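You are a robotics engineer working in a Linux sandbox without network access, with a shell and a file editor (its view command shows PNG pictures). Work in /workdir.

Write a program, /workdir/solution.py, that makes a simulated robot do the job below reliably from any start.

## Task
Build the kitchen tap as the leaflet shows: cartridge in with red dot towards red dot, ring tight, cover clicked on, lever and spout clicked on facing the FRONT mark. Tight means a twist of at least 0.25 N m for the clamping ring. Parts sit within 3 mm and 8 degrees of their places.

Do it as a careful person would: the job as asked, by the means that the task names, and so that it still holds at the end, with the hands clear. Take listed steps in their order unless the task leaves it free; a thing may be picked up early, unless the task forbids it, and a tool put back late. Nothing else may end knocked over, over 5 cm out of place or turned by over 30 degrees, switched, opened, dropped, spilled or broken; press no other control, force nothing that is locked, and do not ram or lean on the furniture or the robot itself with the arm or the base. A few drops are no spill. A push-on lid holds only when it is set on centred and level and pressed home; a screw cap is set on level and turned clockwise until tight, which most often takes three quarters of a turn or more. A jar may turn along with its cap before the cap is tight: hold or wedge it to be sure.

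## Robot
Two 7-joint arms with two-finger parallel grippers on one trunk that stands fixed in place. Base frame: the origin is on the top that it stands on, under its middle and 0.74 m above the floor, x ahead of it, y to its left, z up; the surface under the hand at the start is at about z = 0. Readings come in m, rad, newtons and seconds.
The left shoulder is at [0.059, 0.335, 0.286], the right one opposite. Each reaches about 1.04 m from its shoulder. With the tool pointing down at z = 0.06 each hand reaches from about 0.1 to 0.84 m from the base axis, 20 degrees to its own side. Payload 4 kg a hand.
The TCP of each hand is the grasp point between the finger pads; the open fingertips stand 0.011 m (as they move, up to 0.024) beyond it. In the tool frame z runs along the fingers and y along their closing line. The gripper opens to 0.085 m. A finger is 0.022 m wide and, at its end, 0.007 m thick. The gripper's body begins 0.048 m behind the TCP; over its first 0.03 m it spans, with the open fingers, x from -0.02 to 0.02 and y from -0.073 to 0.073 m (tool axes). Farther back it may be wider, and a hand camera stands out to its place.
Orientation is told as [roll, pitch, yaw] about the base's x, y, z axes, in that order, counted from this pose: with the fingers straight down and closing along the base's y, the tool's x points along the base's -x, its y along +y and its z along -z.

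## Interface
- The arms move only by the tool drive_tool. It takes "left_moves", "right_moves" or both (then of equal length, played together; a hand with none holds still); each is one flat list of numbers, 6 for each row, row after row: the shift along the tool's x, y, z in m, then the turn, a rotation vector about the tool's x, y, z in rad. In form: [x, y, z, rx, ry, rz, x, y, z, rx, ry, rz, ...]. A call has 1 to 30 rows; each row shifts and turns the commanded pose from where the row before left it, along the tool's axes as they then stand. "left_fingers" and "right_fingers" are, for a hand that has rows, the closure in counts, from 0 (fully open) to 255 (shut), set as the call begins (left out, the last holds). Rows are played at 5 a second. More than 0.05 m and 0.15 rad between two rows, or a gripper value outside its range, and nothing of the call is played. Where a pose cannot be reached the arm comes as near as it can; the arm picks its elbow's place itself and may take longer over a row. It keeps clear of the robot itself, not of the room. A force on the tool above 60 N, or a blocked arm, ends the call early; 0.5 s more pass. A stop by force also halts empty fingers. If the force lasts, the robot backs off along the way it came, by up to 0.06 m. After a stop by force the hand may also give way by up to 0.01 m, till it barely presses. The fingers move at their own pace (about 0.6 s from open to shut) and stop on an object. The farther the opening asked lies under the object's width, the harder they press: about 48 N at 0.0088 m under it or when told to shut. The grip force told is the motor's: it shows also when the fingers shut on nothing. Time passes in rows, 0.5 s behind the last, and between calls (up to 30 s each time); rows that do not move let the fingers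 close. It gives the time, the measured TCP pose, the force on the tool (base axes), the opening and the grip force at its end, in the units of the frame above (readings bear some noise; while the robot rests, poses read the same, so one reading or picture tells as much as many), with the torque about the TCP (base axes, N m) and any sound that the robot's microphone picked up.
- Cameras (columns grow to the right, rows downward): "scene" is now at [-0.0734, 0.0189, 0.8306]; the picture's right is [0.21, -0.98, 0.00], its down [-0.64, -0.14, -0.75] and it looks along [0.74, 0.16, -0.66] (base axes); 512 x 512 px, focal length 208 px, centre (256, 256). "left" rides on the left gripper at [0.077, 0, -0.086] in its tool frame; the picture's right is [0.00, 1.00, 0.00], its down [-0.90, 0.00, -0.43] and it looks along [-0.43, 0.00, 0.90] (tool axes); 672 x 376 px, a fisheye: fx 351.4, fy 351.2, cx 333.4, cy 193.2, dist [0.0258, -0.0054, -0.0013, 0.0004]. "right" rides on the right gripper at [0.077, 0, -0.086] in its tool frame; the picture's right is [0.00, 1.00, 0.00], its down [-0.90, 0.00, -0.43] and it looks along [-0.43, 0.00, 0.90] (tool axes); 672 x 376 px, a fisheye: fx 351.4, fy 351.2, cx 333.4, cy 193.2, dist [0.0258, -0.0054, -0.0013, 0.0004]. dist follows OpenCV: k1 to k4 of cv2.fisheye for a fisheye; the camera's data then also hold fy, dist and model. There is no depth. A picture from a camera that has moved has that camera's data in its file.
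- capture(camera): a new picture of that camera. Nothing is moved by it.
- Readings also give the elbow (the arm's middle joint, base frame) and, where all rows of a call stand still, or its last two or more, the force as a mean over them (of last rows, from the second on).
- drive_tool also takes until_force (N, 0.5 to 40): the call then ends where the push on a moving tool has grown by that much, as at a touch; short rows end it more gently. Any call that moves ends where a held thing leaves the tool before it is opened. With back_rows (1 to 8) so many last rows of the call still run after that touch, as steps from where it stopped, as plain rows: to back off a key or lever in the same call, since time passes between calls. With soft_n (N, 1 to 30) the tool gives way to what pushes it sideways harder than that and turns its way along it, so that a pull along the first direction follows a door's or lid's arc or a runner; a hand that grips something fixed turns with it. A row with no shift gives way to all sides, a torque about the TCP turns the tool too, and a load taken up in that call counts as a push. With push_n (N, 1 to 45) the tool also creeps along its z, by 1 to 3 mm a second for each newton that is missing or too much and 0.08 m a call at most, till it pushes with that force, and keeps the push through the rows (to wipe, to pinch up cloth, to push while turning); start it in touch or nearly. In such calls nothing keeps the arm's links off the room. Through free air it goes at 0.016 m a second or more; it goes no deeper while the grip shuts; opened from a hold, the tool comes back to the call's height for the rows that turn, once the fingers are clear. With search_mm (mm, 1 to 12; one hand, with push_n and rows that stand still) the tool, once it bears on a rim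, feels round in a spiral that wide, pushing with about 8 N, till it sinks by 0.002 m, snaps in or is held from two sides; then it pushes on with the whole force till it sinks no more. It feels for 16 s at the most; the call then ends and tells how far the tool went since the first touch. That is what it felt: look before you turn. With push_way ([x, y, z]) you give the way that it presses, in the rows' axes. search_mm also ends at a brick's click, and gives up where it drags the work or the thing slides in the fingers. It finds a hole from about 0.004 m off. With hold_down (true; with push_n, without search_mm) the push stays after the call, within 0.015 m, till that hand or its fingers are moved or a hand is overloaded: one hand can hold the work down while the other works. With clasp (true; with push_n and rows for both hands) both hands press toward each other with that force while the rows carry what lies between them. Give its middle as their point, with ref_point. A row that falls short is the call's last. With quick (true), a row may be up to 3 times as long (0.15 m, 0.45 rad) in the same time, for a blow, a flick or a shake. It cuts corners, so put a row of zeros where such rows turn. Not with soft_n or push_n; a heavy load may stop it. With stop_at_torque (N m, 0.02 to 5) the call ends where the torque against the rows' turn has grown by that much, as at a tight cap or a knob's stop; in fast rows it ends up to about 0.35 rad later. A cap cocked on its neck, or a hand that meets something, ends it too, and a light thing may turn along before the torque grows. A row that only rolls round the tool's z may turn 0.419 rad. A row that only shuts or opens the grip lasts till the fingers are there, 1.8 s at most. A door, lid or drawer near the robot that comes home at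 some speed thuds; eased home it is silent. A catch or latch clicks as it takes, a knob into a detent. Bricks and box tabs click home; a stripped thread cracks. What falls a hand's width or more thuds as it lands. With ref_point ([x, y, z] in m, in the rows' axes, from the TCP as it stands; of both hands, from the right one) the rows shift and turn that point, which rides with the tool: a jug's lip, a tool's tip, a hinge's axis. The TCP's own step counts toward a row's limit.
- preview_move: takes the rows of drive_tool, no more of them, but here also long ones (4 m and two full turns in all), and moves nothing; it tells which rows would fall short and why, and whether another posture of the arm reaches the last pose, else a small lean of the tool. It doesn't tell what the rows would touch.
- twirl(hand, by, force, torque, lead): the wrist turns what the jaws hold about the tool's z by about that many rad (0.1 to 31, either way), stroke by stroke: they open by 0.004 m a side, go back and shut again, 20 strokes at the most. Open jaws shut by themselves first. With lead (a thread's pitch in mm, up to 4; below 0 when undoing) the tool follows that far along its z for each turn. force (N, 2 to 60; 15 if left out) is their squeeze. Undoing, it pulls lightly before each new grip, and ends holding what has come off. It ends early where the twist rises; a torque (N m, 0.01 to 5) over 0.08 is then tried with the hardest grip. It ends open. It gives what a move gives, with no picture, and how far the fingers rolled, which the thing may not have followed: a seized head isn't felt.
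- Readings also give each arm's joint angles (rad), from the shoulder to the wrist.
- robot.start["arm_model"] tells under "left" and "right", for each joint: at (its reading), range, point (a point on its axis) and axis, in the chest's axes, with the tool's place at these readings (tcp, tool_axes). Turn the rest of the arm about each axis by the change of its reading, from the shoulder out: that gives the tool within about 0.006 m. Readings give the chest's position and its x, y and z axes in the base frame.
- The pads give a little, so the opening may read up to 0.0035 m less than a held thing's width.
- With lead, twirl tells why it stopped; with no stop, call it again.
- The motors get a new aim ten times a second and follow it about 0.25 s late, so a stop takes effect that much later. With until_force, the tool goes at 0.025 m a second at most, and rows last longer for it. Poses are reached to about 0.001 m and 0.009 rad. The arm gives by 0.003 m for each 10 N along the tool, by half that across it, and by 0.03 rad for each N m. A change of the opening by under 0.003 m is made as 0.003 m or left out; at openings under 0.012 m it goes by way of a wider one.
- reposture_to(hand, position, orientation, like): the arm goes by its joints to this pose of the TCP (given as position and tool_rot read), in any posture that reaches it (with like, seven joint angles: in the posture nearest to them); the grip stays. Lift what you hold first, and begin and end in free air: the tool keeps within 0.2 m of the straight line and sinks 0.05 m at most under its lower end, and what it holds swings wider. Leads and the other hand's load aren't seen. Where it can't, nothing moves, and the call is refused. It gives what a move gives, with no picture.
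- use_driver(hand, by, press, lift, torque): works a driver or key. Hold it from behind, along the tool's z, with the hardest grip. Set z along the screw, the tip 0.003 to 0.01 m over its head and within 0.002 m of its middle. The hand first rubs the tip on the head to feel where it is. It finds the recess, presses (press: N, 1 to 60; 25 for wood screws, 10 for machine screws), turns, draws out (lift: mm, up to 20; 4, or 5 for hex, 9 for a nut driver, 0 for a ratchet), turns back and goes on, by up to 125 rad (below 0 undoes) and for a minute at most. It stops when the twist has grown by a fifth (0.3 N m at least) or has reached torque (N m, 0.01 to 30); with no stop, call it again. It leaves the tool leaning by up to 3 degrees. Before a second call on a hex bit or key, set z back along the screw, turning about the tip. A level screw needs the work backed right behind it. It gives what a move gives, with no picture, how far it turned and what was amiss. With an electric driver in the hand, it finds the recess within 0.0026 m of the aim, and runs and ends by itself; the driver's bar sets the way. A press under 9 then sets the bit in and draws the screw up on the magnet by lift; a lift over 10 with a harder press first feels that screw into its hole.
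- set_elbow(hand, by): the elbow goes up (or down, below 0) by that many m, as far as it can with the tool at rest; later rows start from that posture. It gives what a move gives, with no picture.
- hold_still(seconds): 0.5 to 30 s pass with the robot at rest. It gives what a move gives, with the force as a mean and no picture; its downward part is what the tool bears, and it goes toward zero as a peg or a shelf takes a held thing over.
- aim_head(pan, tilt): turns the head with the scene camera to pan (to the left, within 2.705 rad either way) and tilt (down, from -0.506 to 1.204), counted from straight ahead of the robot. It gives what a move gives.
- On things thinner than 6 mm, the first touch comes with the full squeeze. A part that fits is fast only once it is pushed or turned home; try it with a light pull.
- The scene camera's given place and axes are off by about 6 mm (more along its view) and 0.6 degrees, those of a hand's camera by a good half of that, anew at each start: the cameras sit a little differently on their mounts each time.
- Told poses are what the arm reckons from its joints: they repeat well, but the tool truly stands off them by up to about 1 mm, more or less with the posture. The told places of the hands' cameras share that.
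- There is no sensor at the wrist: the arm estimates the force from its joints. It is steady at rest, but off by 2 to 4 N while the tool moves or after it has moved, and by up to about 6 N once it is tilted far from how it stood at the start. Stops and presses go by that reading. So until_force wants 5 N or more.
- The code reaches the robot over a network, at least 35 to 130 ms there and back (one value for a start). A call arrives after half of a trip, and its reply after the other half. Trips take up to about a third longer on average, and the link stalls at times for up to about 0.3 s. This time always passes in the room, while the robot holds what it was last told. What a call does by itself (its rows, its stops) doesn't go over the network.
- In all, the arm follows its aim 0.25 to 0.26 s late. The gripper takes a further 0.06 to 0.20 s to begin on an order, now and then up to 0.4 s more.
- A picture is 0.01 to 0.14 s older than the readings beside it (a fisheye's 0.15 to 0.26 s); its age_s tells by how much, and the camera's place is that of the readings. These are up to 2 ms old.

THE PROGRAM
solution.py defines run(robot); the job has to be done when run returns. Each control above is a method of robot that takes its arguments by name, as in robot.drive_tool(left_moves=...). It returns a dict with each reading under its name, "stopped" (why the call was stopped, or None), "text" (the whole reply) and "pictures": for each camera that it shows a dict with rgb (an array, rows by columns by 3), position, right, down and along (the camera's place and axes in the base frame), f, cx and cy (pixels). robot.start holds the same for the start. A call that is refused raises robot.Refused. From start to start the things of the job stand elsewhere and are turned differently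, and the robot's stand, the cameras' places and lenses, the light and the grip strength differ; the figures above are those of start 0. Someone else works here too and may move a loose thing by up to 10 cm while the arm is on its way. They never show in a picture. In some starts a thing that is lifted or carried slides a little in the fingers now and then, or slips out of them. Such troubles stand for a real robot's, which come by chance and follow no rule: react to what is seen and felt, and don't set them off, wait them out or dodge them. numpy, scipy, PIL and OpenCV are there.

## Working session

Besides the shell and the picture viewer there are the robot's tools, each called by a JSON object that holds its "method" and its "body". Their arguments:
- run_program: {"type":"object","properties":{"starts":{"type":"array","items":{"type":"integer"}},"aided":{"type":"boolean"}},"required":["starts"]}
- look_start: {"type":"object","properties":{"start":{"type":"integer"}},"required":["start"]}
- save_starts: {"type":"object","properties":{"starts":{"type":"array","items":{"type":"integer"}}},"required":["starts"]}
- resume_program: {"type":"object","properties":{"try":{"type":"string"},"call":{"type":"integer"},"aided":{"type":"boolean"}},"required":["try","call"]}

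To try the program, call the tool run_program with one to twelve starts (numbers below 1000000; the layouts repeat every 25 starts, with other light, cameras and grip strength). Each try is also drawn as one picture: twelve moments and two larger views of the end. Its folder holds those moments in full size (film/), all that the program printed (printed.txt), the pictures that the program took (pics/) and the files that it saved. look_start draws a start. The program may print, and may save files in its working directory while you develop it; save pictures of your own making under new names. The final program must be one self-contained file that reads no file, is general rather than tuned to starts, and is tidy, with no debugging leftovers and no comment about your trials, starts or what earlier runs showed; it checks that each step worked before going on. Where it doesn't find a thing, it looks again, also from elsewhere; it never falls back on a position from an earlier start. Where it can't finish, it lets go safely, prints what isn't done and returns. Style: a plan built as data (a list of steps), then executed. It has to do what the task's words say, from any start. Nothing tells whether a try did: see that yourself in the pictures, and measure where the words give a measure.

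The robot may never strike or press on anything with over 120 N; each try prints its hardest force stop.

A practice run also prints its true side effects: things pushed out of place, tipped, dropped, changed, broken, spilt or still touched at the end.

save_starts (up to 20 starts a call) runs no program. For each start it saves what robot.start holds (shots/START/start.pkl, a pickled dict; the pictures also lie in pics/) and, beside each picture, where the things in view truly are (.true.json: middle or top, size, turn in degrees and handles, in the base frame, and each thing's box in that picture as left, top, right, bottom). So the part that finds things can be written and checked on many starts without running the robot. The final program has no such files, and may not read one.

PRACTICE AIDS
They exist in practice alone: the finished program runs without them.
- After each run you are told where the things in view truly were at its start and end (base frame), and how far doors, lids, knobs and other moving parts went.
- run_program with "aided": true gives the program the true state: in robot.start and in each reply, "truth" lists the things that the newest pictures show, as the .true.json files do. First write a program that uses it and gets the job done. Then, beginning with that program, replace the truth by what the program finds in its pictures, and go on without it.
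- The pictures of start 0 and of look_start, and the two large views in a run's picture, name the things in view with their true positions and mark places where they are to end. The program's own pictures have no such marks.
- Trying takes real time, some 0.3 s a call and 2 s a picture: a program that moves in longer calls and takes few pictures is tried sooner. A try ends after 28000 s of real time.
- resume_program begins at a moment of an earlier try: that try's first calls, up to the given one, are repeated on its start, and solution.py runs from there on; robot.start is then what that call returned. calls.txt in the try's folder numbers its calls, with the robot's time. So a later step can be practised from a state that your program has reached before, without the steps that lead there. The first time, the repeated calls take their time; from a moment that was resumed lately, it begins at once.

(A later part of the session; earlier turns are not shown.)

```bash
cd /workdir && ls && ls dev && cat dev/build.sh dev/dryall.sh && wc -l solution.py dev/src/*.py && grep -n "def rolled" -A25 dev/src/25_parts.py
```

```text
dev
pics
runs
shots
solution.py
start0
tmp
_resume.py
ba.py
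base.py
build.sh
cam.py
carry.py
collect1.py
collect2.py
dims.py
drops.py
dry.py
dryall.sh
e1.py
e10.py
e2.py
e3.py
e4.py
e5.py
e6.py
e7.py
e8.py
e9.py
ed.py
exp1.py
flip.py
groups.py
kin.py
lib.py
log.py
meas.py
mkcases.py
mkresume.py
model16.py
mont.py
rankseed.py
reg.sh
regress.py
rim.py
src
src_028
src_029
src_030
src_037
src_041
src_044
src_pre_tidy
stats.py
tune.py
why.py
wristshot.py
#!/bin/bash
# build.sh [extra dev files...] -> /workdir/solution.py
cd /workdir/dev; cat src/*.py "$@" > /workdir/solution.py; python -c "import ast;ast.parse(open('/workdir/solution.py').read())"
#!/bin/bash
# dryall.sh tag seeds parts...
cd /workdir; export OMP_NUM_THREADS=1; t=$1; n=$2; shift; shift
for p in "$@"; do
  python dev/dry.py "range(0,25,2)" $p $n > tmp/${t}_${p}_0.txt & python dev/dry.py "range(1,25,2)" $p $n > tmp/${t}_${p}_1.txt; wait
done
  2294 solution.py
   355 dev/src/10_geometry.py
    88 dev/src/20_things.py
   142 dev/src/25_parts.py
   387 dev/src/30_vision.py
   424 dev/src/40_motion.py
   142 dev/src/50_bench.py
   219 dev/src/60_lookout.py
   462 dev/src/70_fitter.py
    75 dev/src/80_plan.py
  4588 total
36:def rolled(grips, lean, wider=0):
37-    """The grips, leaning sideways as well, to get at a part that lies beside something tall."""
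38-    def roll(grip, angle):
39-        pads = shift(0, 0, finger_reach(grip.width) - 6 * MM)
40-        tool = grip.tool @ pads @ turn(X, angle * DEG) @ inverse(pads)
41-        return Grip(tool, grip.width + wider * MM, grip.cost)
42-
43-    return grips + [roll(grip, side * lean) for grip in grips for side in (-1, 1)]
44-
45-
46-@dataclass(eq=False)
47-class Thing:
48-    name: str
49-    shape: Body
50-    room: Body = None       # what the arms keep out of, if that is more than its shape
51-    ups: list = (Z,)        # its own directions that may point up when it lies loose
52-    floors: list = (0,)     # the heights that it may lie on
53-    spins: int = 2          # in how many turns about its axis it looks nearly the same
54-    is_round: bool = False
55-
56-    @functools.cached_property
57-    def leaning_ups(self):
58-        """The directions that may point up when it has come to lie against something."""
59-        tilts = spread(0, np.pi, 11 * DEG)
60-        ways = [(turn(Z, azimuth) @ turn(Y, angle))[:3, 2] for angle in tilts
61-                for azimuth in around(1 if self.is_round else int(30 * np.sin(angle)) + 1)]
```

```bash
cd /workdir && export OMP_NUM_THREADS=1 && dev/build.sh && python -c "import solution" && (time timeout 550 python dev/dry.py "range(0,25,2)" | tail -30)
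```

```text
0 0 OK  271c 84m 0f dev 8/1 10s car:r0 cla:r0 cov:r0 lev:l17 spo:l3 spo:l0 
2 0 OK  272c 85m 0f dev 9/2 10s car:r0 cla:r0 cov:r0 lev:l2 spo:l3 spo:l0 
4 0 OK  276c 89m 0f dev 10/3 11s car:r0 cla:r0 cov:r0 lev:l2 spo:l3 spo:l0 
6 0 OK  302c 99m 0f dev 8/2 12s car:r28 car:l0 cla:r0 cov:r0 lev:l2 spo:l3 spo:l0 
8 0 OK  278c 92m 0f dev 9/2 11s car:r0 cla:r0 cov:r0 lev:l11 spo:l3 spo:l0 
10 0 OK  280c 93m 0f dev 10/2 11s car:l0 cla:r0 cov:r0 lev:l11 spo:l3 spo:l0 
12 0 OK  270c 83m 0f dev 9/3 10s car:r0 cla:r0 cov:r0 lev:l2 spo:l3 spo:l0 
14 0 OK  276c 90m 0f dev 9/4 12s car:r0 cla:r0 cov:r0 lev:l2 spo:l3 spo:l0 
16 0 OK  279c 92m 0f dev 10/1 11s car:r0 cla:r0 cov:r0 lev:l2 spo:l3 spo:l0 
18 0 OK  273c 86m 0f dev 10/2 10s car:r0 cla:r0 cov:r0 lev:l11 spo:l3 spo:l0 
20 0 OK  279c 92m 0f dev 10/2 10s car:r0 cla:r0 cov:r0 lev:l2 spo:l3 spo:l0 
22 0 OK  273c 86m 0f dev 9/3 9s car:r0 cla:r0 cov:r0 lev:l2 spo:l3 spo:l0 
24 0 OK  272c 85m 0f dev 7/1 10s car:r0 cla:r0 cov:r0 lev:l2 spo:l3 spo:l0 
real	2m17.353s
user	2m15.090s
sys	0m0.607s
```

```bash
cd /workdir && (nohup dev/dryall.sh b 1 lever spout cartridge ring cover > tmp/dryall_b.log 2>&1 &) ; cat dev/src/10_geometry.py dev/src/20_things.py
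```

```text
"""Builds the kitchen tap: cartridge, clamping ring, cover, lever and spout.

Every thing is described by a few solids. The same description serves to find the thing in
pictures, to keep the arms clear of it and to plan how to hold it. PLAN lists the steps.
Lengths are in metres, angles in radians; a pose is a 4 x 4 matrix.
"""
import contextlib
import functools
import itertools
import re
from dataclasses import dataclass, field
from typing import Callable

import cv2
import numpy as np
from scipy.optimize import least_squares
from scipy.sparse.csgraph import dijkstra
from scipy.spatial.transform import Rotation

MM = 0.001
DEG = np.pi / 180
X, Y, Z = np.eye(3)


class Setback(Exception):
    """Something did not go as intended; the step may be tried again."""


# ---------------------------------------------------------------------------- poses

def unit(vectors):
    return vectors / (np.linalg.norm(vectors, axis=-1, keepdims=True) + 1e-12)


def shift(*offset):
    pose = np.eye(4)
    pose[:3, 3] = np.hstack(offset)
    return pose


def turn(axis, angle=1.0):
    pose = np.eye(4)
    pose[:3, :3] = cv2.Rodrigues(np.asarray(axis, float) * angle)[0]
    return pose


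def frame(position, axes):
    pose = shift(position)
    pose[:3, :3] = axes[:3, :3]
    return pose


def inverse(pose):
    return frame(-pose[:3, 3] @ pose[:3, :3], pose.T)


def carry(pose, points):
    return np.asarray(points) @ pose[:3, :3].T + pose[:3, 3]


def twist(pose):
    """The shift and the rotation vector of a pose, as six numbers."""
    return np.r_[pose[:3, 3], Rotation.from_matrix(pose[:3, :3]).as_rotvec()]


def untwist(numbers):
    return shift(numbers[:3]) @ turn(numbers[3:])


def apart(first, second):
    """Distance and angle between two poses."""
    step = twist(inverse(first) @ second)
    return np.linalg.norm(step[:3]), np.linalg.norm(step[3:])


def is_among(pose, others):
    """Whether a pose is much the same as one of some others."""
    return any(np.less(apart(pose, other), (0.015, 20 * DEG)).all() for other in others)


def tilt(pose):
    return np.arccos(np.clip(pose[2, 2], -1, 1))


def heading(pose):
    return np.arctan2(pose[1, 0] - pose[0, 1], pose[0, 0] + pose[1, 1])


def bearing(way):
    return np.arctan2(way[1], way[0])


def swing(source, target):
    """The least turn that takes one direction into another."""
    axis = np.cross(source, target)
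    return turn(unit(axis), np.arctan2(np.linalg.norm(axis), np.dot(source, target)))


def resting(up):
    """A turn that makes one of a thing's own directions point up."""
    return turn(X, np.pi) if up[2] < -0.999 else swing(up, Z)


def around(count):
    return np.arange(count) * 2 * np.pi / count


def spread(low, high, step):
    """Evenly spaced values between two ends, about a step apart."""
    count = max(1, int(round((high - low) / step)))
    return low + (np.arange(count) + 0.5) * (high - low) / count


def thinned(points, spacing):
    """The points without those that lie close to an earlier one."""
    kept = []
    for point in points:
        if all(np.linalg.norm(point - other) > spacing for other in kept):
            kept.append(point)
    return kept


def grid(*values):
    return np.stack(np.meshgrid(*values, indexing="ij"), -1).reshape(-1, len(values))


# ---------------------------------------------------------------------------- solids
# A solid tells its distance from points and whether it hides points from an eye. It also gives
# points on its skin, and its creases and silhouette as lines: a point and a direction per row.

GRAZE = 0.15 * MM
CREASE_STEP = 0.25 * MM
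NO_LINES = np.empty((0, 6))


def span_between(low, high, start, way):
    """The part of a ray, as multiples of way, that lies between two bounds."""
    way = np.where(np.abs(way) < 1e-9, 1e-9, way)
    first, second = (low - start) / way, (high - start) / way
    return np.minimum(first, second), np.maximum(first, second)


class Box:
    def __init__(self, x, y, z, colour=None):
        self.low, self.high = np.array([x, y, z], float).T * MM
        self.colour = colour

    def distance(self, points):
        beyond = np.maximum(self.low - points, points - self.high)
        return np.linalg.norm(np.maximum(beyond, 0), axis=-1) + np.minimum(beyond.max(-1), 0)

    def hides(self, points, eye):
        enter, leave = span_between(self.low + GRAZE, self.high - GRAZE, points, eye - points)
        solid = (self.high - self.low).min() > 2 * GRAZE
        return solid & (np.maximum(enter.max(-1), 0) < np.minimum(leave.min(-1), 1))

    def sides(self, free, step):
        return grid(*[spread(low, high, step) if axis in free else (low, high)
                      for axis, (low, high) in enumerate(zip(self.low, self.high))])

    def skin(self, step):
        return np.vstack([self.sides(free, step) for free in ((0, 1), (0, 2), (1, 2))])

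    def corners(self):
        return grid(*zip(self.low, self.high))

    def creases(self):
        lines = []
        for axis, way in enumerate(np.eye(3)):
            points = self.sides([axis], CREASE_STEP)
            points = points[np.lexsort(np.delete(points, axis, 1).T)]
            lines.append(np.c_[points, np.tile(way, (len(points), 1))])
        return np.vstack(lines)

    def silhouette(self, eye, step):
        return NO_LINES


class Tube:
    """An upright cylinder, hollow if it has a bore."""

    def __init__(self, radius, z, colour=None, bore=0, at=(0, 0)):
        self.radius, self.bore, self.colour = radius * MM, bore * MM, colour
        self.low, self.high = np.array(z, float) * MM
        self.at = np.array(at, float) * MM
        self.walls = [self.radius, self.bore] if bore else [self.radius]

    def distance(self, points):
        out = np.linalg.norm(points[..., :2] - self.at, axis=-1)
        across = np.maximum(out - self.radius, self.bore - out if self.bore else -1)
        along = np.maximum(self.low - points[..., 2], points[..., 2] - self.high)
        return (np.hypot(np.maximum(across, 0), np.maximum(along, 0))
                + np.minimum(np.maximum(across, along), 0))

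    def hides(self, points, eye):
        way = eye - points
        enter, leave = span_between(self.low + GRAZE, self.high - GRAZE, points[:, 2], way[:, 2])
        start, flat = points[:, :2] - self.at, way[:, :2]
        speed = (flat ** 2).sum(1) + 1e-15
        nearest = -(start * flat).sum(1) / speed
        miss = ((start + nearest[:, None] * flat) ** 2).sum(1)
        half = np.sqrt(np.maximum((self.radius - GRAZE) ** 2 - miss, 0) / speed)
        enter = np.maximum(np.maximum(enter, nearest - half), 0)
        leave = np.minimum(np.minimum(leave, nearest + half), 1)
        widest = miss + speed * np.maximum((enter - nearest) ** 2, (leave - nearest) ** 2)
        solid = self.high - self.low > 2 * GRAZE
        return solid & (enter < leave) & (widest > (self.bore + GRAZE) ** 2)

    def rings(self, radius, heights, step):
        height, angle = grid(heights, around(max(6, int(2 * np.pi * radius / step)))).T
        cos, sin = np.cos(angle), np.sin(angle)
        return np.c_[self.at + radius * np.c_[cos, sin], height, -sin, cos, 0 * cos]

    def skin(self, step):
        walls = [self.rings(radius, spread(self.low, self.high, step), step)
                 for radius in self.walls]
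        ends = [self.rings(radius, (self.low, self.high), step)
                for radius in spread(self.bore, self.radius, step)]
        return np.vstack(walls + ends)[:, :3]

    def creases(self):
        return np.vstack([self.rings(radius, (self.low, self.high), CREASE_STEP)
                          for radius in self.walls])

    def silhouette(self, eye, step):
        towards = eye[:2] - self.at
        if np.linalg.norm(towards) < 1.2 * self.radius or self.high - self.low < step:
            return NO_LINES
        aside = np.arccos(self.radius / np.linalg.norm(towards)) * np.array([-1, 1])
        angle, height = grid(np.arctan2(towards[1], towards[0]) + aside,
                             spread(self.low, self.high, step)).T
        return np.c_[self.at + self.radius * np.c_[np.cos(angle), np.sin(angle)], height,
                     np.tile(Z, (len(height), 1))]


class Pipe:
    """A round bar along a path of straight pieces."""

    def __init__(self, radius, path, colour=None):
        self.radius, self.path, self.colour = radius * MM, np.array(path, float) * MM, colour

    def core(self, step):
        pieces = np.diff(self.path, axis=0)
        ends = np.r_[0, np.cumsum(np.linalg.norm(pieces, axis=1))]
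        marks = spread(0, ends[-1], step)
        piece = np.searchsorted(ends, marks) - 1
        ways = unit(pieces)[piece]
        return self.path[piece] + ways * (marks - ends[piece])[:, None], ways

    def distance(self, points):
        offset, pieces = points[..., None, :] - self.path[:-1], np.diff(self.path, axis=0)
        part = np.clip((offset * pieces).sum(-1) / (pieces ** 2).sum(-1), 0, 1)
        return np.linalg.norm(offset - part[..., None] * pieces, axis=-1).min(-1) - self.radius

    def hides(self, points, eye):
        core = self.core(self.radius / 2)[0][1:-1] - eye
        ways, length = unit(points - eye), np.linalg.norm(points - eye, axis=1)
        along = ways @ core.T
        nearest = np.clip(along, 0, length[:, None])
        miss = (core ** 2).sum(1) - 2 * along * nearest + nearest ** 2
        return miss.min(1) < (0.95 * self.radius) ** 2

    def skin(self, step):
        core, ways = self.core(step)
        first = unit(np.cross(ways, (1, 0.01, 0.02)))
        second = np.cross(ways, first)
        return np.vstack([core + self.radius * (first * np.cos(angle) + second * np.sin(angle))
                          for angle in around(max(6, int(2 * np.pi * self.radius / step)))])

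    def creases(self):
        return NO_LINES

    def silhouette(self, eye, step):
        core, ways = self.core(step)
        towards = eye - core
        towards -= ways * (towards * ways).sum(1, keepdims=True)
        lean = np.minimum(self.radius / (np.linalg.norm(towards, axis=1, keepdims=True) + 1e-9), 1)
        aside = np.cross(ways, unit(towards)) * np.sqrt(1 - lean ** 2)
        lines = [np.c_[core + self.radius * (unit(towards) * lean + side * aside), ways]
                 for side in (-1, 1)]
        return np.vstack(lines)[np.tile(lean[:, 0] < 0.8, 2)]


class Body:
    """Solids that hold together, at a pose. A body can be a solid of another body."""

    def __init__(self, *solids, pose=np.eye(4), known=None):
        self.solids, self.pose, self.back = solids, pose, inverse(pose)
        self.known = {} if known is None else known

    def at(self, pose):
        return Body(*self.solids, pose=pose, known=self.known)

    def recall(self, key, work):
            self.known[key] = work()

    @property
    def middle(self):
        local = self.recall("middle", lambda: self.at(np.eye(4)).skin(0.01).mean(0))
        return carry(self.pose, local)

    def lines(self, local):
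        return np.c_[carry(self.pose, local[:, :3]), local[:, 3:] @ self.pose[:3, :3].T]

    def distance(self, points):
        points = carry(self.back, points)
        return np.min([solid.distance(points) for solid in self.solids], axis=0)

    def hides(self, points, eye):
        points, eye = carry(self.back, points), carry(self.back, eye)
        return np.any([solid.hides(points, eye) for solid in self.solids], axis=0)

    def skin(self, step):
        return carry(self.pose, self.recall(
            step, lambda: np.vstack([solid.skin(step) for solid in self.solids])))

    def creases(self, every=1):
        return self.lines(self.recall("creases", self.true_creases)[::every])

    def true_creases(self):
        """The solids' creases, without those where two solids join flush."""
        lines = np.vstack([solid.creases() for solid in self.solids])
        first = unit(np.cross(lines[:, 3:], np.where(np.abs(lines[:, 5:]) > 0.9, X, Z)))
        second = np.cross(lines[:, 3:], first)
        local = self.at(np.eye(4))
        filled = sum(local.distance(lines[:, :3] + GRAZE / 3 * (a * first + b * second)) < 0
                     for a, b in itertools.product((-1, 1), repeat=2))
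        return lines[filled % 2 == 1]

    def silhouette(self, eye, step):
        eye = carry(self.back, eye)
        return self.lines(np.vstack([solid.silhouette(eye, step) for solid in self.solids]))

    def outline(self, eye, step):
        return np.vstack([self.creases(max(1, round(step / CREASE_STEP))),
                          self.silhouette(eye, step)])

    def patches(self, step):
        """Pairs of a colour's name and the points on the skin that bear it."""
        own = [patch for solid in self.solids for patch in (
            solid.patches(step) if isinstance(solid, Body) else [(solid.colour, solid.skin(step))])]
        return [(colour, carry(self.pose, points)) for colour, points in own if colour]

    def nearness(self, points, within):
        """Like distance, but saves the work for points farther off than asked."""
        def bounds():
            skin = self.at(np.eye(4)).skin(0.01) / MM
            return Box(*zip(skin.min(0) - 2, skin.max(0) + 2))
        distance = self.recall("bounds", bounds).distance(carry(self.back, points))
        near = distance < within
        if near.any():
            distance[near] = self.distance(points[near])
        return distance


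# ---------------------------------------------------------------------------- the things
# Sizes of solids are in millimetres. On the slab, x runs from the socket to the tap's body and
# -y points to the FRONT mark. A part's origin is the middle of its foot, with z up when fitted.

SLAB_TOP, BOARD_TOP = 36 * MM, 9 * MM
STONE_TINT = np.array([1.0, 0.98, 1.02])
BODY_AT, SOCKET_AT = (52, 20), (-48, 20)

SLAB = Body(
    Box((-104.8, 104.8), (-74.8, 74.8), (0, 34.7), "dark"),
    Box((-25.1, 25.1), (-70.1, -57.9), (35.8, 36), "label"),
    Tube(5.9, (35.8, 36), "red", at=(16, 20)),
    Tube(5.9, (35.8, 36), "blue", at=(88, 20)),
    Tube(25.9, (34, 85.2), at=BODY_AT, bore=18.2),
    Tube(19.7, (85, 93.5), "brass", at=BODY_AT, bore=18.2),
    Tube(23, (34, 39.8), at=SOCKET_AT),
    Tube(19.85, (41.9, 65.6), at=SOCKET_AT, bore=11.3))

BOARD = Body(
    Box((-95, 95), (-125, 125), (0, 8.5), "teak"),
    Box((-45, 45), (-121.5, -110), (8.8, 9), "label"))
RAILS = Body(Box((-62, -22), (-54, -42), (9, 18)), Box((-62, -22), (-73, -67), (9, 18)))
PEGS = Body(Box((-50, -40), (50, 60), (9, 35)), Tube(15, (9, 35), at=(45, 70), bore=11))
BOARD_ROOM = Body(Box((-95, 95), (-125, 125), (0, 160)))

PAGE = shift(0, -0.095, 0.003) @ turn(X, 62 * DEG)
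LEAFLET = Body(Box((-210, 210), (-96, 96), (0, 3), "grey"),
               Body(Box((-210, 210), (0, 297), (-2, 0), "grey"), pose=PAGE))
LEAFLET_ROOM = Body(Box((-228, 228), (-112, 112), (0, 12)),
                    Body(Box((-228, 228), (-10, 312), (-70, 18)), pose=PAGE))

CARTRIDGE = Body(
    Tube(17.5, (1.2, 41.8), "blue"),
    Tube(12, (41.8, 52.9), "grey"),
    Tube(11.2, (52, 53.8)),
    Box((-5, 5), (-5, 5), (53.8, 70.4), "grey"),
    Box((-4.05, 4.05), (-4.05, 4.05), (70, 71.8)),
    Tube(2.25, (53.85, 53.95), "red", at=(-8.4, 0)),
    Tube(2.25, (53.85, 53.95), "blue", at=(8.4, 0)),
    Tube(2, (-5, 2), at=(-9, -8)),
    Tube(2, (-5, 2), at=(9, -8)))

RING = Body(Tube(23, (0.2, 11), "brass", bore=20), Tube(22.55, (10.2, 13.8), "brass", bore=12.6))
COVER = Body(Tube(25.95, (0, 16.3), "grey", bore=24.1), Tube(25.5, (16, 17.9), "grey", bore=12.75))

LEVER = Body(
    Box((-13.1, 13.1), (-13.1, 13.1), (0, 23.1), "grey"),
    Box((-5.6, 5.6), (-88.5, -14.5), (16, 23), "grey"),
    Box((-7, 7), (-90, -12), (17, 21.4)),
    Box((-5.3, 5.3), (-5.3, 5.3), (-0.2, -0.1)))

QUARTER = np.linspace(0, np.pi / 2, 6)
SPOUT = Body(
    Tube(8.8, (2.2, 4.5)),
    Tube(9.9, (4, 26), "brass"),
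    Tube(15, (25.2, 33.7)),
    Tube(10.6, (33, 35.2)),
    Pipe(10.4, [(0, 0, 35)]
         + [(0, -24.2 + 24.2 * np.cos(a), 108.8 + 24.2 * np.sin(a)) for a in QUARTER]
         + [(0, -112.2 - 12.5 * np.sin(a), 120.5 + 12.5 * np.cos(a)) for a in QUARTER]
         + [(0, -124.7, 108.3)], "grey"),
    Tube(11.15, (98.6, 108.3), at=(0, -124.7)))


def finger_reach(gap):
    """How far the fingertips stand beyond the TCP at an opening."""
    return np.sqrt(0.05715 ** 2 - (gap / 2 - 0.0052) ** 2) - 0.0323


def gripper(gap):
    """The hand in the tool's frame."""
    tip, half = finger_reach(gap) / MM, gap / 2 / MM
    fingers = [Box(x, sorted(side * np.array(y)), z) for side in (-1, 1) for x, y, z in (
        ((-11, 11), (half, half + 8), (tip - 37.5, tip)),
        ((-13, 13), (half + 1, half + 14), (tip - 44, tip - 19)),
        ((-20, 20), (half * 0.7, half + 27), (-60, tip - 40)),
        ((-20, 20), (0, 63 + half * 0.28), (-90, -52)))]
    return Body(*fingers, Box((-20, 20), (-40, 40), (-100, -48)))


WRIST = Body(
    Tube(38, (-235, -85)),
    Tube(48, (-330, -235)),
    Box((20, 101), (-18, 18), (-135, -81)),
    Box((30, 74), (-48, 48), (-163, -135)),
    Box((-52, -30), (-19, 19), (-119, -79)))
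```

```bash
cd /workdir && cat dev/src/25_parts.py dev/src/30_vision.py
```

```text
# ---------------------------------------------------------------------------- parts and grips

@dataclass(eq=False)
class Grip:
    """A way to hold a part: the tool's pose in the part's frame and the part's width there."""
    tool: np.ndarray
    width: float
    cost: float = 0


def grip_at(point, pointing, closing, width, depth=0, cost=0):
    """The fingers point and close along two directions and end depth beyond a point (in mm)."""
    tcp = np.multiply(point, MM) + pointing * (depth * MM - finger_reach(width * MM))
    return Grip(frame(tcp, np.c_[np.cross(closing, pointing), closing, pointing]), width * MM, cost)


def level_ways(count):
    return [turn(Z, angle)[:3, 0] for angle in around(count)]


def from_above(height, closings, width, cost=0):
    return [grip_at((0, 0, height + higher), -Z, closing, width, cost=cost + 2 * higher)
            for closing in closings for higher in (0, 2)]


def aslant(point, ahead, closings, width, depths, slants=(30, 45, 60), cost=0):
    """Grips that lean away from a direction, to either side, about the closing line."""
    return [grip_at(point, turn(closing, slant * DEG)[:3, :3] @ ahead, closing, width, depth,
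                    cost + (max(depths) - depth) / 2)
            for closing in closings for slant in sorted({*slants, *np.negative(slants)})
            for depth in depths]


def rolled(grips, lean, wider=0):
    """The grips, leaning sideways as well, to get at a part that lies beside something tall."""
    def roll(grip, angle):
        pads = shift(0, 0, finger_reach(grip.width) - 6 * MM)
        tool = grip.tool @ pads @ turn(X, angle * DEG) @ inverse(pads)
        return Grip(tool, grip.width + wider * MM, grip.cost)

    return grips + [roll(grip, side * lean) for grip in grips for side in (-1, 1)]


@dataclass(eq=False)
class Thing:
    name: str
    shape: Body
    room: Body = None       # what the arms keep out of, if that is more than its shape
    ups: list = (Z,)        # its own directions that may point up when it lies loose
    floors: list = (0,)     # the heights that it may lie on
    spins: int = 2          # in how many turns about its axis it looks nearly the same
    is_round: bool = False

    def leaning_ups(self):
        """The directions that may point up when it has come to lie against something."""
        tilts = spread(0, np.pi, 11 * DEG)
        ways = [(turn(Z, azimuth) @ turn(Y, angle))[:3, 2] for angle in tilts
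                for azimuth in around(1 if self.is_round else int(30 * np.sin(angle)) + 1)]
        return [way for way in ways
                if self.is_round or max(np.dot(self.ups, way)) > np.cos(36 * DEG)]


@dataclass(eq=False)
class Part(Thing):
    floors: list = (0, BOARD_TOP, 18 * MM, SLAB_TOP)
    spins: int = 1
    board: Thing = None         # where it is laid out
    holder: np.ndarray = None   # its pose on that board, if there is a holder for it
    seat: np.ndarray = None     # its pose on the slab when it is fitted
    entry: float = 0            # how far above the seat it begins to enter
    loose: float = 0            # how far above the seat it comes without force
    snug: bool = False          # whether it rubs all the way in
    clicks: bool = False
    swivel: float = 0           # how far it may be turned about the seat as it enters
    grips: list = ()            # ways to hold it for fitting
    firm_grips: list = ()       # ways to hold it for pushing it home, if those won't do
    handles: list = ()          # more ways to hold it, for turning it over
    stands: list = ()           # sets of ups to set it down with, the most useful first


def seat_at(place, height):
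    return shift(np.multiply((*place, height), MM))


def disc(name, shape, width, height, **more):
    """A round, flat part that goes over the cartridge. It is turned over by way of its edge."""
    closings, middle = level_ways(24), (0, 0, height / 2)
    handles = [grip for ahead in (Z, -Z)
               for grip in aslant(middle, ahead, closings, width, (4, 0), (0, 30, 45, 60))]
    return Part(name, shape, ups=[Z, -Z, X], is_round=True, board=valve_board, swivel=np.pi,
                seat=seat_at(BODY_AT, 86), grips=from_above(3.5, closings[::2], width),
                handles=handles, stands=[[Z], closings, [-Z]], **more)


slab = Thing("slab", SLAB)
leaflet = Thing("leaflet", LEAFLET, LEAFLET_ROOM)
any_board = Thing("board", BOARD)
valve_board = Thing("valve parts board", Body(BOARD, RAILS))
spout_board = Thing("spout parts board", Body(BOARD, PEGS))
BOARDS = [valve_board, spout_board]

cartridge = Part(
    "cartridge", CARTRIDGE, ups=[Z, X], spins=8, board=valve_board,
    seat=seat_at(BODY_AT, 54), entry=38.5 * MM, loose=32.5 * MM, snug=True,
    grips=from_above(58, (Y, -Y), 10) + from_above(58, (X, -X), 10, cost=3),
    handles=aslant((0, 0, 26), -Z, level_ways(24), 35, (9, 5), slants=range(0, 136, 15)),
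    stands=[[Z], level_ways(24)])

ring = disc("clamping ring", RING, 46, 13.8, entry=11.8 * MM, loose=5 * MM)
cover = disc("cover", COVER, 51.9, 17.9, entry=13.8 * MM, loose=1.5 * MM, clicks=True)

lever = Part(
    "lever", LEVER, ups=[Z, unit(Z + 0.22 * Y), -Z, X, -X, -Y], board=spout_board,
    holder=shift(-0.045, 0.055, 0.018),
    seat=seat_at(BODY_AT, 109), entry=17 * MM, loose=2 * MM, clicks=True,
    grips=from_above(6, [X], 26) + from_above(6, [-X], 26, cost=3),
    handles=aslant((0, 0, 11.5), -Z, (X, -X), 26, (6, 3), slants=range(30, 181, 15))
    + aslant((0, 0, 11.5), Y, (Z, -Z), 23, (6, 3), slants=range(30, 121, 15))
    + [grip for out in (41, 58, 76)
       for grip in rolled(aslant((0, -out, 19.5), -Z, (X, -X), 14, (6, 2), (0, 30, 180), 6), 25)
       + rolled(aslant((0, -out, 19.5), Y, (Z, -Z), 7, (5, 2), (55, 90, 125), 6), 25, wider=2)],
    stands=[[Z], [-Y], [-Z, X, -X]])

SPOUT_SIDES = [unit(side - 0.05 * Z) for side in (X, -X)]
spout = Part(
    "spout", SPOUT, ups=[Z, *SPOUT_SIDES], board=spout_board,
    holder=shift(0.045, 0.07, 0.009) @ turn(X, 3 * DEG),
    seat=seat_at(SOCKET_AT, 41), entry=23 * MM, loose=1.5 * MM, clicks=True, swivel=np.pi / 2,
    grips=[grip_at((0, -40, 133), -Z, X, 20.8, 15),
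           grip_at((0, -40, 133), -Z, -X, 20.8, 15, cost=6)]
    + aslant((0, 0, 85), -Z, (Y, -Y), 20.8, (4, 2), slants=(40, 50, 60), cost=12),
    firm_grips=from_above(76, [X], 20.8) + from_above(76, [-X], 20.8, cost=3),
    handles=[grip for point, along, across in (
        ((0, 0, 95), Z, Y), ((0, 0, 60), Z, Y), ((0, -45, 133), Y, Z), ((0, -90, 133), Y, Z))
        for grip in rolled(
            aslant(point, along, (across, -across), 20.8, (6, 3), (60, 90, 120)), 15)],
    stands=[SPOUT_SIDES])

PARTS = [cartridge, ring, cover, lever, spout]


# ---------------------------------------------------------------------------- pictures

REACHES = (7, 5, 3, 2, 1.5)     # pixels: how far a fit looks for edges, round by round


def ramp(values, low, high):
    return np.clip((values - low) / (high - low), 0, 1)


def geometric_mean(weighted):
    values, weights = np.transpose(weighted)
    return np.exp(np.average(np.log(values), weights=weights))


def sample(image, pixels):
    """An image's values at an array of pixel positions."""
    maps = pixels.reshape(len(pixels), -1, 2).astype(np.float32)
    values = cv2.remap(image, maps, None, cv2.INTER_LINEAR, borderMode=cv2.BORDER_REPLICATE)
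    return values.reshape(*pixels.shape[:-1], *image.shape[2:])


def likeness(colour, rgb):
    """How much white-balanced pixels look like a named colour, from 0 to 1."""
    red, green, blue = np.moveaxis(np.log(rgb + 6), -1, 0)
    warm, ruddy = red - blue, red - green
    if colour == "blue":
        return ramp(-warm, 0.25, 0.6)
    if colour == "red":
        return ramp(ruddy, 0.4, 0.75) * ramp(green - blue, 0.45, 0.25)
    if colour == "brass":
        return ramp(green - blue, 0.35, 0.6)
    if colour == "teak":
        return ramp(ruddy, 0.13, 0.19) * ramp(green - blue, 0.45, 0.33)
    if colour == "label":
        return ramp(green, 4.5, 4.9) * ramp(ruddy, 0.2, 0.1)
    neutral = ramp(np.hypot(warm, ruddy), 0.32, 0.18)
    return neutral * ramp(green, 5.1, 4.8) if colour == "dark" else neutral


@dataclass
class Camera:
    """What has been learnt about a camera: its true seat on the mount and its colour cast."""
    mount: np.ndarray = field(default_factory=lambda: np.eye(4))
    balance: np.ndarray = field(default_factory=lambda: np.ones(3, np.float32))
    calibrated: bool = False


class View:
    """One picture, with the camera's place and the robot's parts that block its sight."""

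    def __init__(self, picture, camera, blinds):
        self.picture, self.camera, self.blinds = picture, camera, blinds
        left, _, right = np.linalg.svd(np.array([picture[k] for k in ("right", "down", "along")]).T)
        self.told = frame(picture["position"], left @ right)
        self.focal = np.array([picture["f"], picture.get("fy", picture["f"])])
        self.middle = np.array([picture["cx"], picture["cy"]])
        self.lens = picture.get("dist")
        self.image = cv2.GaussianBlur(np.asarray(picture["rgb"], np.float32), (0, 0), 0.6)
        self.size = np.array(self.image.shape[1::-1])

    @property
    def pose(self):
        return self.told @ self.camera.mount

    @property
    def eye(self):
        return self.pose[:3, 3]

    def bulge(self, angle):
        return np.polyval([*self.lens[::-1], 1], angle ** 2)

    def project(self, points):
        local = carry(inverse(self.pose), points)
        if self.lens is None:
            scale = 1 / np.maximum(local[..., 2], 1e-6)
        else:
            out = np.hypot(local[..., 0], local[..., 1]) + 1e-12
            angle = np.arctan2(out, local[..., 2])
            scale = angle * self.bulge(angle) / out
        return local[..., :2] * scale[..., None] * self.focal + self.middle

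    def on_level(self, pixels, height):
        """Where the rays of fisheye pixels meet a level plane."""
        flat = (pixels - self.middle) / self.focal
        angle = out = np.linalg.norm(flat, axis=-1, keepdims=True)
        for _ in range(4):
            angle = out / self.bulge(angle)
        rays = np.c_[unit(flat) * np.sin(angle), np.cos(angle)] @ self.pose[:3, :3].T
        return self.eye + rays * (height - self.eye[2]) / rays[:, 2:]

    def colours(self, points):
        return sample(self.image, self.project(points)) * self.camera.balance

    def sees(self, points, bodies=()):
        pixels = self.project(points)
        seen = ((pixels > 4) & (pixels < self.size - 5)).all(-1)
        for body in (*bodies, *self.blinds):
            seen[seen] = ~body.hides(points[seen], self.eye)
        return seen

    def pixel_size(self, point):
        return np.linalg.norm(point - self.eye) / self.focal[0]

    def trace(self, lines, reach):
        """Finds the picture's edge beside each outline point.

        Gives the pixels' direction across the outline, how far off the edge lies, and how
        clear it is from 0 to 1.
        """
        pixels = self.project(lines[:, :3])
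        along = unit(self.project(lines[:, :3] + 1e-4 * lines[:, 3:]) - pixels)
        across = along[:, ::-1] * (1, -1)
        steps = np.arange(-reach - 1, reach + 1.1, 0.5)
        strip = (pixels[:, None, None] + across[:, None, None] * steps[:, None, None]
                 + along[:, None, None] * np.array([[-1.5], [0], [1.5]]))
        strip = sample(self.image, strip) * self.camera.balance
        profile = strip.mean(2)
        slope = np.linalg.norm(profile[:, 2:] - profile[:, :-2], axis=-1)
        askew = np.linalg.norm(strip[:, 2:-2, 2] - strip[:, 2:-2, 0], axis=-1) / 3
        before, here, after = slope[:, :-2], slope[:, 1:-1], slope[:, 2:]
        clear = (here >= before) * (here > after) * here ** 2 / (here ** 2 + 4 * askew ** 2 + 16)
        merit = clear * here ** 0.3 * np.exp(-(steps[2:-2] / reach) ** 2)
        best = np.arange(len(lines)), merit.argmax(1)
        finer = (after - before)[best] / np.maximum((2 * here - before - after)[best], 1e-3) / 4
        return across, steps[2:-2][best[1]] + np.clip(finer, -0.25, 0.25), clear[best]


def level_grid(centre, count, cell, height):
    steps = np.arange(-count, count + 1) * cell
    return grid(centre[0] + steps, centre[1] + steps, [height]).reshape(len(steps), -1, 3)


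class Sight:
    """Pictures of one place, the known bodies that stand in them, and which of those bear print."""

    def __init__(self, views, known=(), printed=()):
        self.views, self.known, self.printed = views, known, printed
        self.known_outlines = {}

    def shows(self, view, points, body=None):
        """Which points a view sees past the known bodies and past the body that they lie on."""
        seen = view.sees(points, [body] if body else [])
        seen[seen] = view.sees(points[seen] + 3 * MM * unit(view.eye - points[seen]), self.known)
        return seen

    def shows_plainly(self, view, points):
        """Which points a view sees, and not against print that could be mistaken for things."""
        return self.shows(view, points) & view.sees(points + unit(points - view.eye), self.printed)

    def outline(self, view, body, spacing=3):
        lines = body.outline(view.eye, spacing * view.pixel_size(body.middle))
        return lines[self.shows(view, lines[:, :3], body)]

    def off_known(self, view, points):
        """By how many pixels points miss the outlines of the known bodies."""
        if view not in self.known_outlines:
            drawing = np.ones(view.size[::-1], np.uint8)
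            for body in self.known:
                pixels = view.project(self.outline(view, body, 2)[:, :3])
                columns, rows = np.rint(pixels).astype(int).T
                drawing[rows, columns] = 0
            self.known_outlines[view] = cv2.distanceTransform(drawing, cv2.DIST_C, 3)
        return sample(self.known_outlines[view], view.project(points))

    def fit(self, body, give, pivot=None, reaches=REACHES):
        """Moves a body until its outline lies on the pictures' edges.

        give says how readily it shifts along and turns about the axes of the pivot's frame.
        """
        pivot = shift(body.middle) if pivot is None else pivot
        give = np.multiply(give, [MM] * 3 + [DEG] * 3)
        nudges = 1e-5 * np.vstack([0 * X, pivot[:3, :3].T])[:, None]
        moved, placed = np.zeros(6), body
        for reach in reaches:
            slopes, offsets, weights = [], [], []
            for view in self.views:
                lines = self.outline(view, placed)
                if len(lines) < 5:
                    continue
                across, offset, clear = view.trace(lines, reach)
                pixels = view.project(lines[:, :3] + nudges)
                pull = ((pixels[1:] - pixels[0]) * across).sum(-1).T / 1e-5
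                arm = carry(inverse(pivot), lines[:, :3]) - moved[:3]
                slopes.append(np.c_[pull, np.cross(arm, pull)] * give)
                offsets.append(offset)
                weights.append(clear)
            if not slopes:
                break
            slope, offset, weight = np.vstack(slopes), np.hstack(offsets), np.hstack(weights)
            step = np.zeros(6)
            for scale in (1.0, 0.5, 0.35, 0.3, 0.3):
                misfit = (offset - slope @ step) / (scale * reach)
                trusted = slope.T * weight / reach / (1 + misfit ** 2)
                step = np.linalg.solve(trusted @ slope + np.eye(6), trusted @ offset - moved / give)
            step *= give
            moved = twist(frame(moved[:3] + step[:3], turn(step[3:]) @ turn(moved[3:])))
            placed = body.at(pivot @ untwist(moved) @ inverse(pivot) @ body.pose)
        return placed

    def edge_support(self, body):
        """How well the pictures' edges, in every direction, bear a body out; from 0 to 1."""
        groups = [(0.1, 0.1)]
        for view in self.views:
            lines = self.outline(view, body)
            if len(lines):
                lines = lines[self.off_known(view, lines[:, :3]) > 1.5]
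            if len(lines):
                across, offset, clear = view.trace(lines, 2)
                directions = np.rint(bearing(across.T) / np.pi * 4) % 4
                for direction in range(4):
                    marks = (clear * np.exp(-(offset / 1.1) ** 2))[directions == direction]
                    groups.append(((marks.sum() + 0.5) / (len(marks) + 5), len(marks) ** 0.5))
        return geometric_mean(groups)

    def support(self, body):
        """The edges' support, lessened for each of the body's colours that does not show."""
        shades = {}
        for view in self.views:
            for colour, points in body.patches(6 * view.pixel_size(body.middle)):
                points = points[self.shows(view, points, body)]
                if len(points):
                    shades.setdefault(colour, []).extend(likeness(colour, view.colours(points)))
        shown = [(0.3 + 0.7 * ramp(np.mean(marks), 0.1, 0.5), min(len(marks), 30))
                 for marks in shades.values()]
        return self.edge_support(body) * geometric_mean([(1, 10), *shown])

    def best_fit(self, bodies, give, pivot=None):
        return max((self.fit(body, give, pivot) for body in bodies), key=self.support)


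class Field:
    """Level slices through pictures of a square of the table, to sweep shapes across."""

    DIRECTIONS = 8
    SLICE = 4 * MM

    def __init__(self, sight, centre, half, cell):
        self.sight, self.centre, self.cell = sight, centre, cell
        self.count = int(half / cell)
        self.slices, self.charts = {}, {}

    def slice(self, level):
        """For each view: its colours on a level, their gradients' moments and where it sees."""
        if level not in self.slices:
            points = level_grid(self.centre, self.count, self.cell, level * self.SLICE)
            self.slices[level] = []
            for view in self.sight.views:
                rgb = view.colours(points)
                dx, dy = np.gradient(cv2.GaussianBlur(rgb, (0, 0), 0.6), axis=(0, 1))
                moments = cv2.GaussianBlur(np.dstack([(dx * dx).sum(-1), 2 * (dx * dy).sum(-1),
                                                      (dy * dy).sum(-1)]), (0, 0), 0.9)
                coarse = points[::4, ::4]
                seen = np.float32(self.sight.shows_plainly(view, coarse.reshape(-1, 3)))
                seen = cv2.erode(cv2.resize(seen.reshape(coarse.shape[:2]), rgb.shape[:2]), None)
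                seen *= ramp(self.sight.off_known(view, points), 1.5, 3)
                self.slices[level].append((rgb, moments, seen))
        return self.slices[level]

    def chart(self, level, feature):
        """How strongly a colour, or an edge of a numbered direction, shows on a level."""
        def respond(rgb, moments):
            if isinstance(feature, str):
                return 0.6 * likeness(feature, rgb)
            angle = feature * np.pi / self.DIRECTIONS
            cos, sin = np.cos(angle), np.sin(angle)
            across = np.maximum(moments @ np.float32([sin * sin, -cos * sin, cos * cos]), 0)
            along = np.maximum(moments @ np.float32([cos * cos, cos * sin, sin * sin]), 0)
            return cv2.GaussianBlur(across / (across + 5 * along + 60), (0, 0), 0.6)

        if (level, feature) not in self.charts:
            shown = sum(respond(rgb, moments) * seen for rgb, moments, seen in self.slice(level))
            seen = sum(seen for _, _, seen in self.slice(level))
            self.charts[level, feature] = np.float32(shown / (seen + 0.5))
        return self.charts[level, feature]

    def score(self, points, features):
        """The mean response at the points, for every shift of them across the field."""
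        size = 2 * self.count + 1
        total = np.zeros((size, size), np.float32)
        cells = np.rint(points / (self.cell, self.cell, self.SLICE)).astype(int).tolist()
        for (i, j, level), feature in zip(cells, features):
            total[max(0, -i):size - max(0, i), max(0, -j):size - max(0, j)] += self.chart(
                level, feature)[max(0, i):size - max(0, -i), max(0, j):size - max(0, -j)]
        return total / len(points)

    def marks(self, body):
        """What shows of a body from above: its level edges, by direction, and its colours."""
        sky = np.array([0.3, 0.2, 10])
        lines = body.outline(sky, self.cell)
        lines = lines[~body.hides(lines[:, :3], sky) & (np.abs(lines[:, 5]) < 0.5)]
        lines = lines[::len(lines) // 70 + 1]
        directions = np.rint(bearing(lines[:, 3:].T) / np.pi * 2) % 2
        shades = [(colour, point) for colour, points in body.patches(self.cell)
                  for point in points[~body.hides(points, sky)]]
        edges = [lines[directions == each] for each in set(directions)]
        return edges, shades[::len(shades) // 35 + 1]

    def sweep(self, shape, rest, floors, is_round, keep):
        """The likeliest places, with their scores, of a shape that lies in one way on a floor."""
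        skin = shape.at(rest).skin(0.004)
        middle = (skin.min(0) + skin.max(0)) / 2
        body = shape.at(shift(-middle[:2], -skin[:, 2].min()) @ rest)
        radius = np.linalg.norm(skin[:, :2] - middle[:2], axis=1).max()
        edges, shades = self.marks(body)
        peaks = []
        yaws = [0] if is_round else spread(0, 2 * np.pi, 2.2 * self.cell / radius)
        for floor, yaw in itertools.product(floors, yaws):
            pose = shift(0, 0, floor) @ turn(Z, yaw)
            groups = [([point for _, point in shades], [colour for colour, _ in shades])]
            for lines in edges:
                bins = np.rint((bearing(lines[:, 3:].T) + yaw) / np.pi * self.DIRECTIONS)
                groups.append((lines[:, :3], (bins.astype(int) % self.DIRECTIONS).tolist()))
            weights = np.sqrt([len(features) for _, features in groups])
            shares = (weights / weights.sum()).tolist()
            total = sum(share * np.log(self.score(carry(pose, points), features) + 0.03)
                        for share, (points, features) in zip(shares, groups))
            for _ in range(keep):
                _, best, _, (j, i) = cv2.minMaxLoc(total)
                cv2.circle(total, (j, i), int(radius / 2 / self.cell), -9, -1)
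                place = self.centre[:2] + (np.array([i, j]) - self.count) * self.cell
                peaks.append((best, shift(place, 0) @ pose))
        found = []
        for best, pose in sorted(peaks, key=lambda peak: -peak[0]):
            if all(distance > radius / 2 or angle > 1
                   for distance, angle in (apart(pose, other) for _, other in found)):
                found.append((best, pose))
            if len(found) == keep:
                break
        return [(best, shape.at(pose @ body.pose)) for best, pose in found]


def balance_colours(views, stone):
    """Takes a camera's colour cast from the slab's grey stone."""
    camera = views[0].camera
    top = grid(spread(-0.09, 0.09, 0.004), spread(-0.05, 0.06, 0.004), [SLAB_TOP])
    points = carry(stone.pose, top)
    colours = np.vstack([view.colours(points)[view.sees(points, [stone])] for view in views])
    if len(colours):
        grey = np.median(colours, axis=0) / camera.balance
        camera.balance = np.float32(grey.mean() / grey * STONE_TINT)


def calibrate(views, stone):
    """Finds a hand camera's true seat from the slab's speckles. Tells whether the views agreed."""
    camera, sift = views[0].camera, cv2.SIFT_create(contrastThreshold=0.02)
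    cell, count = 0.5 * MM, 260
    points = level_grid(stone.pose[:3, 3], count, cell, SLAB_TOP)
    on_top = (np.abs(carry(stone.back, points)[..., :2]) < (0.098, 0.068)).all(-1)
    marks = []
    for view in views:
        grey = np.uint8(np.minimum(view.colours(points).mean(-1), 255))
        keys, looks = sift.detectAndCompute(grey, np.uint8(on_top))
        if len(keys) < 20:
            continue
        cells = np.array([key.pt[::-1] for key in keys]) - 0.25
        places = points[0, 0] + np.c_[cells * cell, np.zeros(len(cells))]
        seen = view.sees(places + 2 * MM * Z, [stone])
        if seen.sum() >= 20:
            marks.append((view, places[seen], looks[seen]))
    pairs = []
    for (one, here, one_looks), (other, there, other_looks) in itertools.combinations(marks, 2):
        matches = [(best.queryIdx, best.trainIdx)
                   for best, second in cv2.BFMatcher().knnMatch(one_looks, other_looks, k=2)
                   if best.distance < 0.75 * second.distance
                   and np.linalg.norm(here[best.queryIdx] - there[best.trainIdx]) < 0.015]
        if len(matches) >= 8:
            first, second = np.transpose(matches)
            pairs.append((one, one.project(here[first]), other, other.project(there[second])))
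    if len(pairs) < len(views):
        return False
    doubt = np.r_[[4 * MM] * 3, [0.5 * DEG] * 3, MM]

    def misfit(errors):
        camera.mount = untwist(errors[:6] * doubt[:6])
        height = SLAB_TOP + errors[6] * doubt[6]
        gaps = [(one.on_level(here, height) - other.on_level(there, height))[:, :2].ravel()
                / np.sqrt(len(here) / 20 + 1) for one, here, other, there in pairs]
        return np.r_[np.hstack(gaps) / (0.5 * MM), errors / 2]

    errors = least_squares(misfit, np.zeros(7), loss="soft_l1").x
    errors = least_squares(misfit, errors, loss="cauchy").x
    agreed = np.median(np.abs(misfit(errors))) < 0.5
    if not agreed:
        camera.mount = np.eye(4)
    return agreed
```

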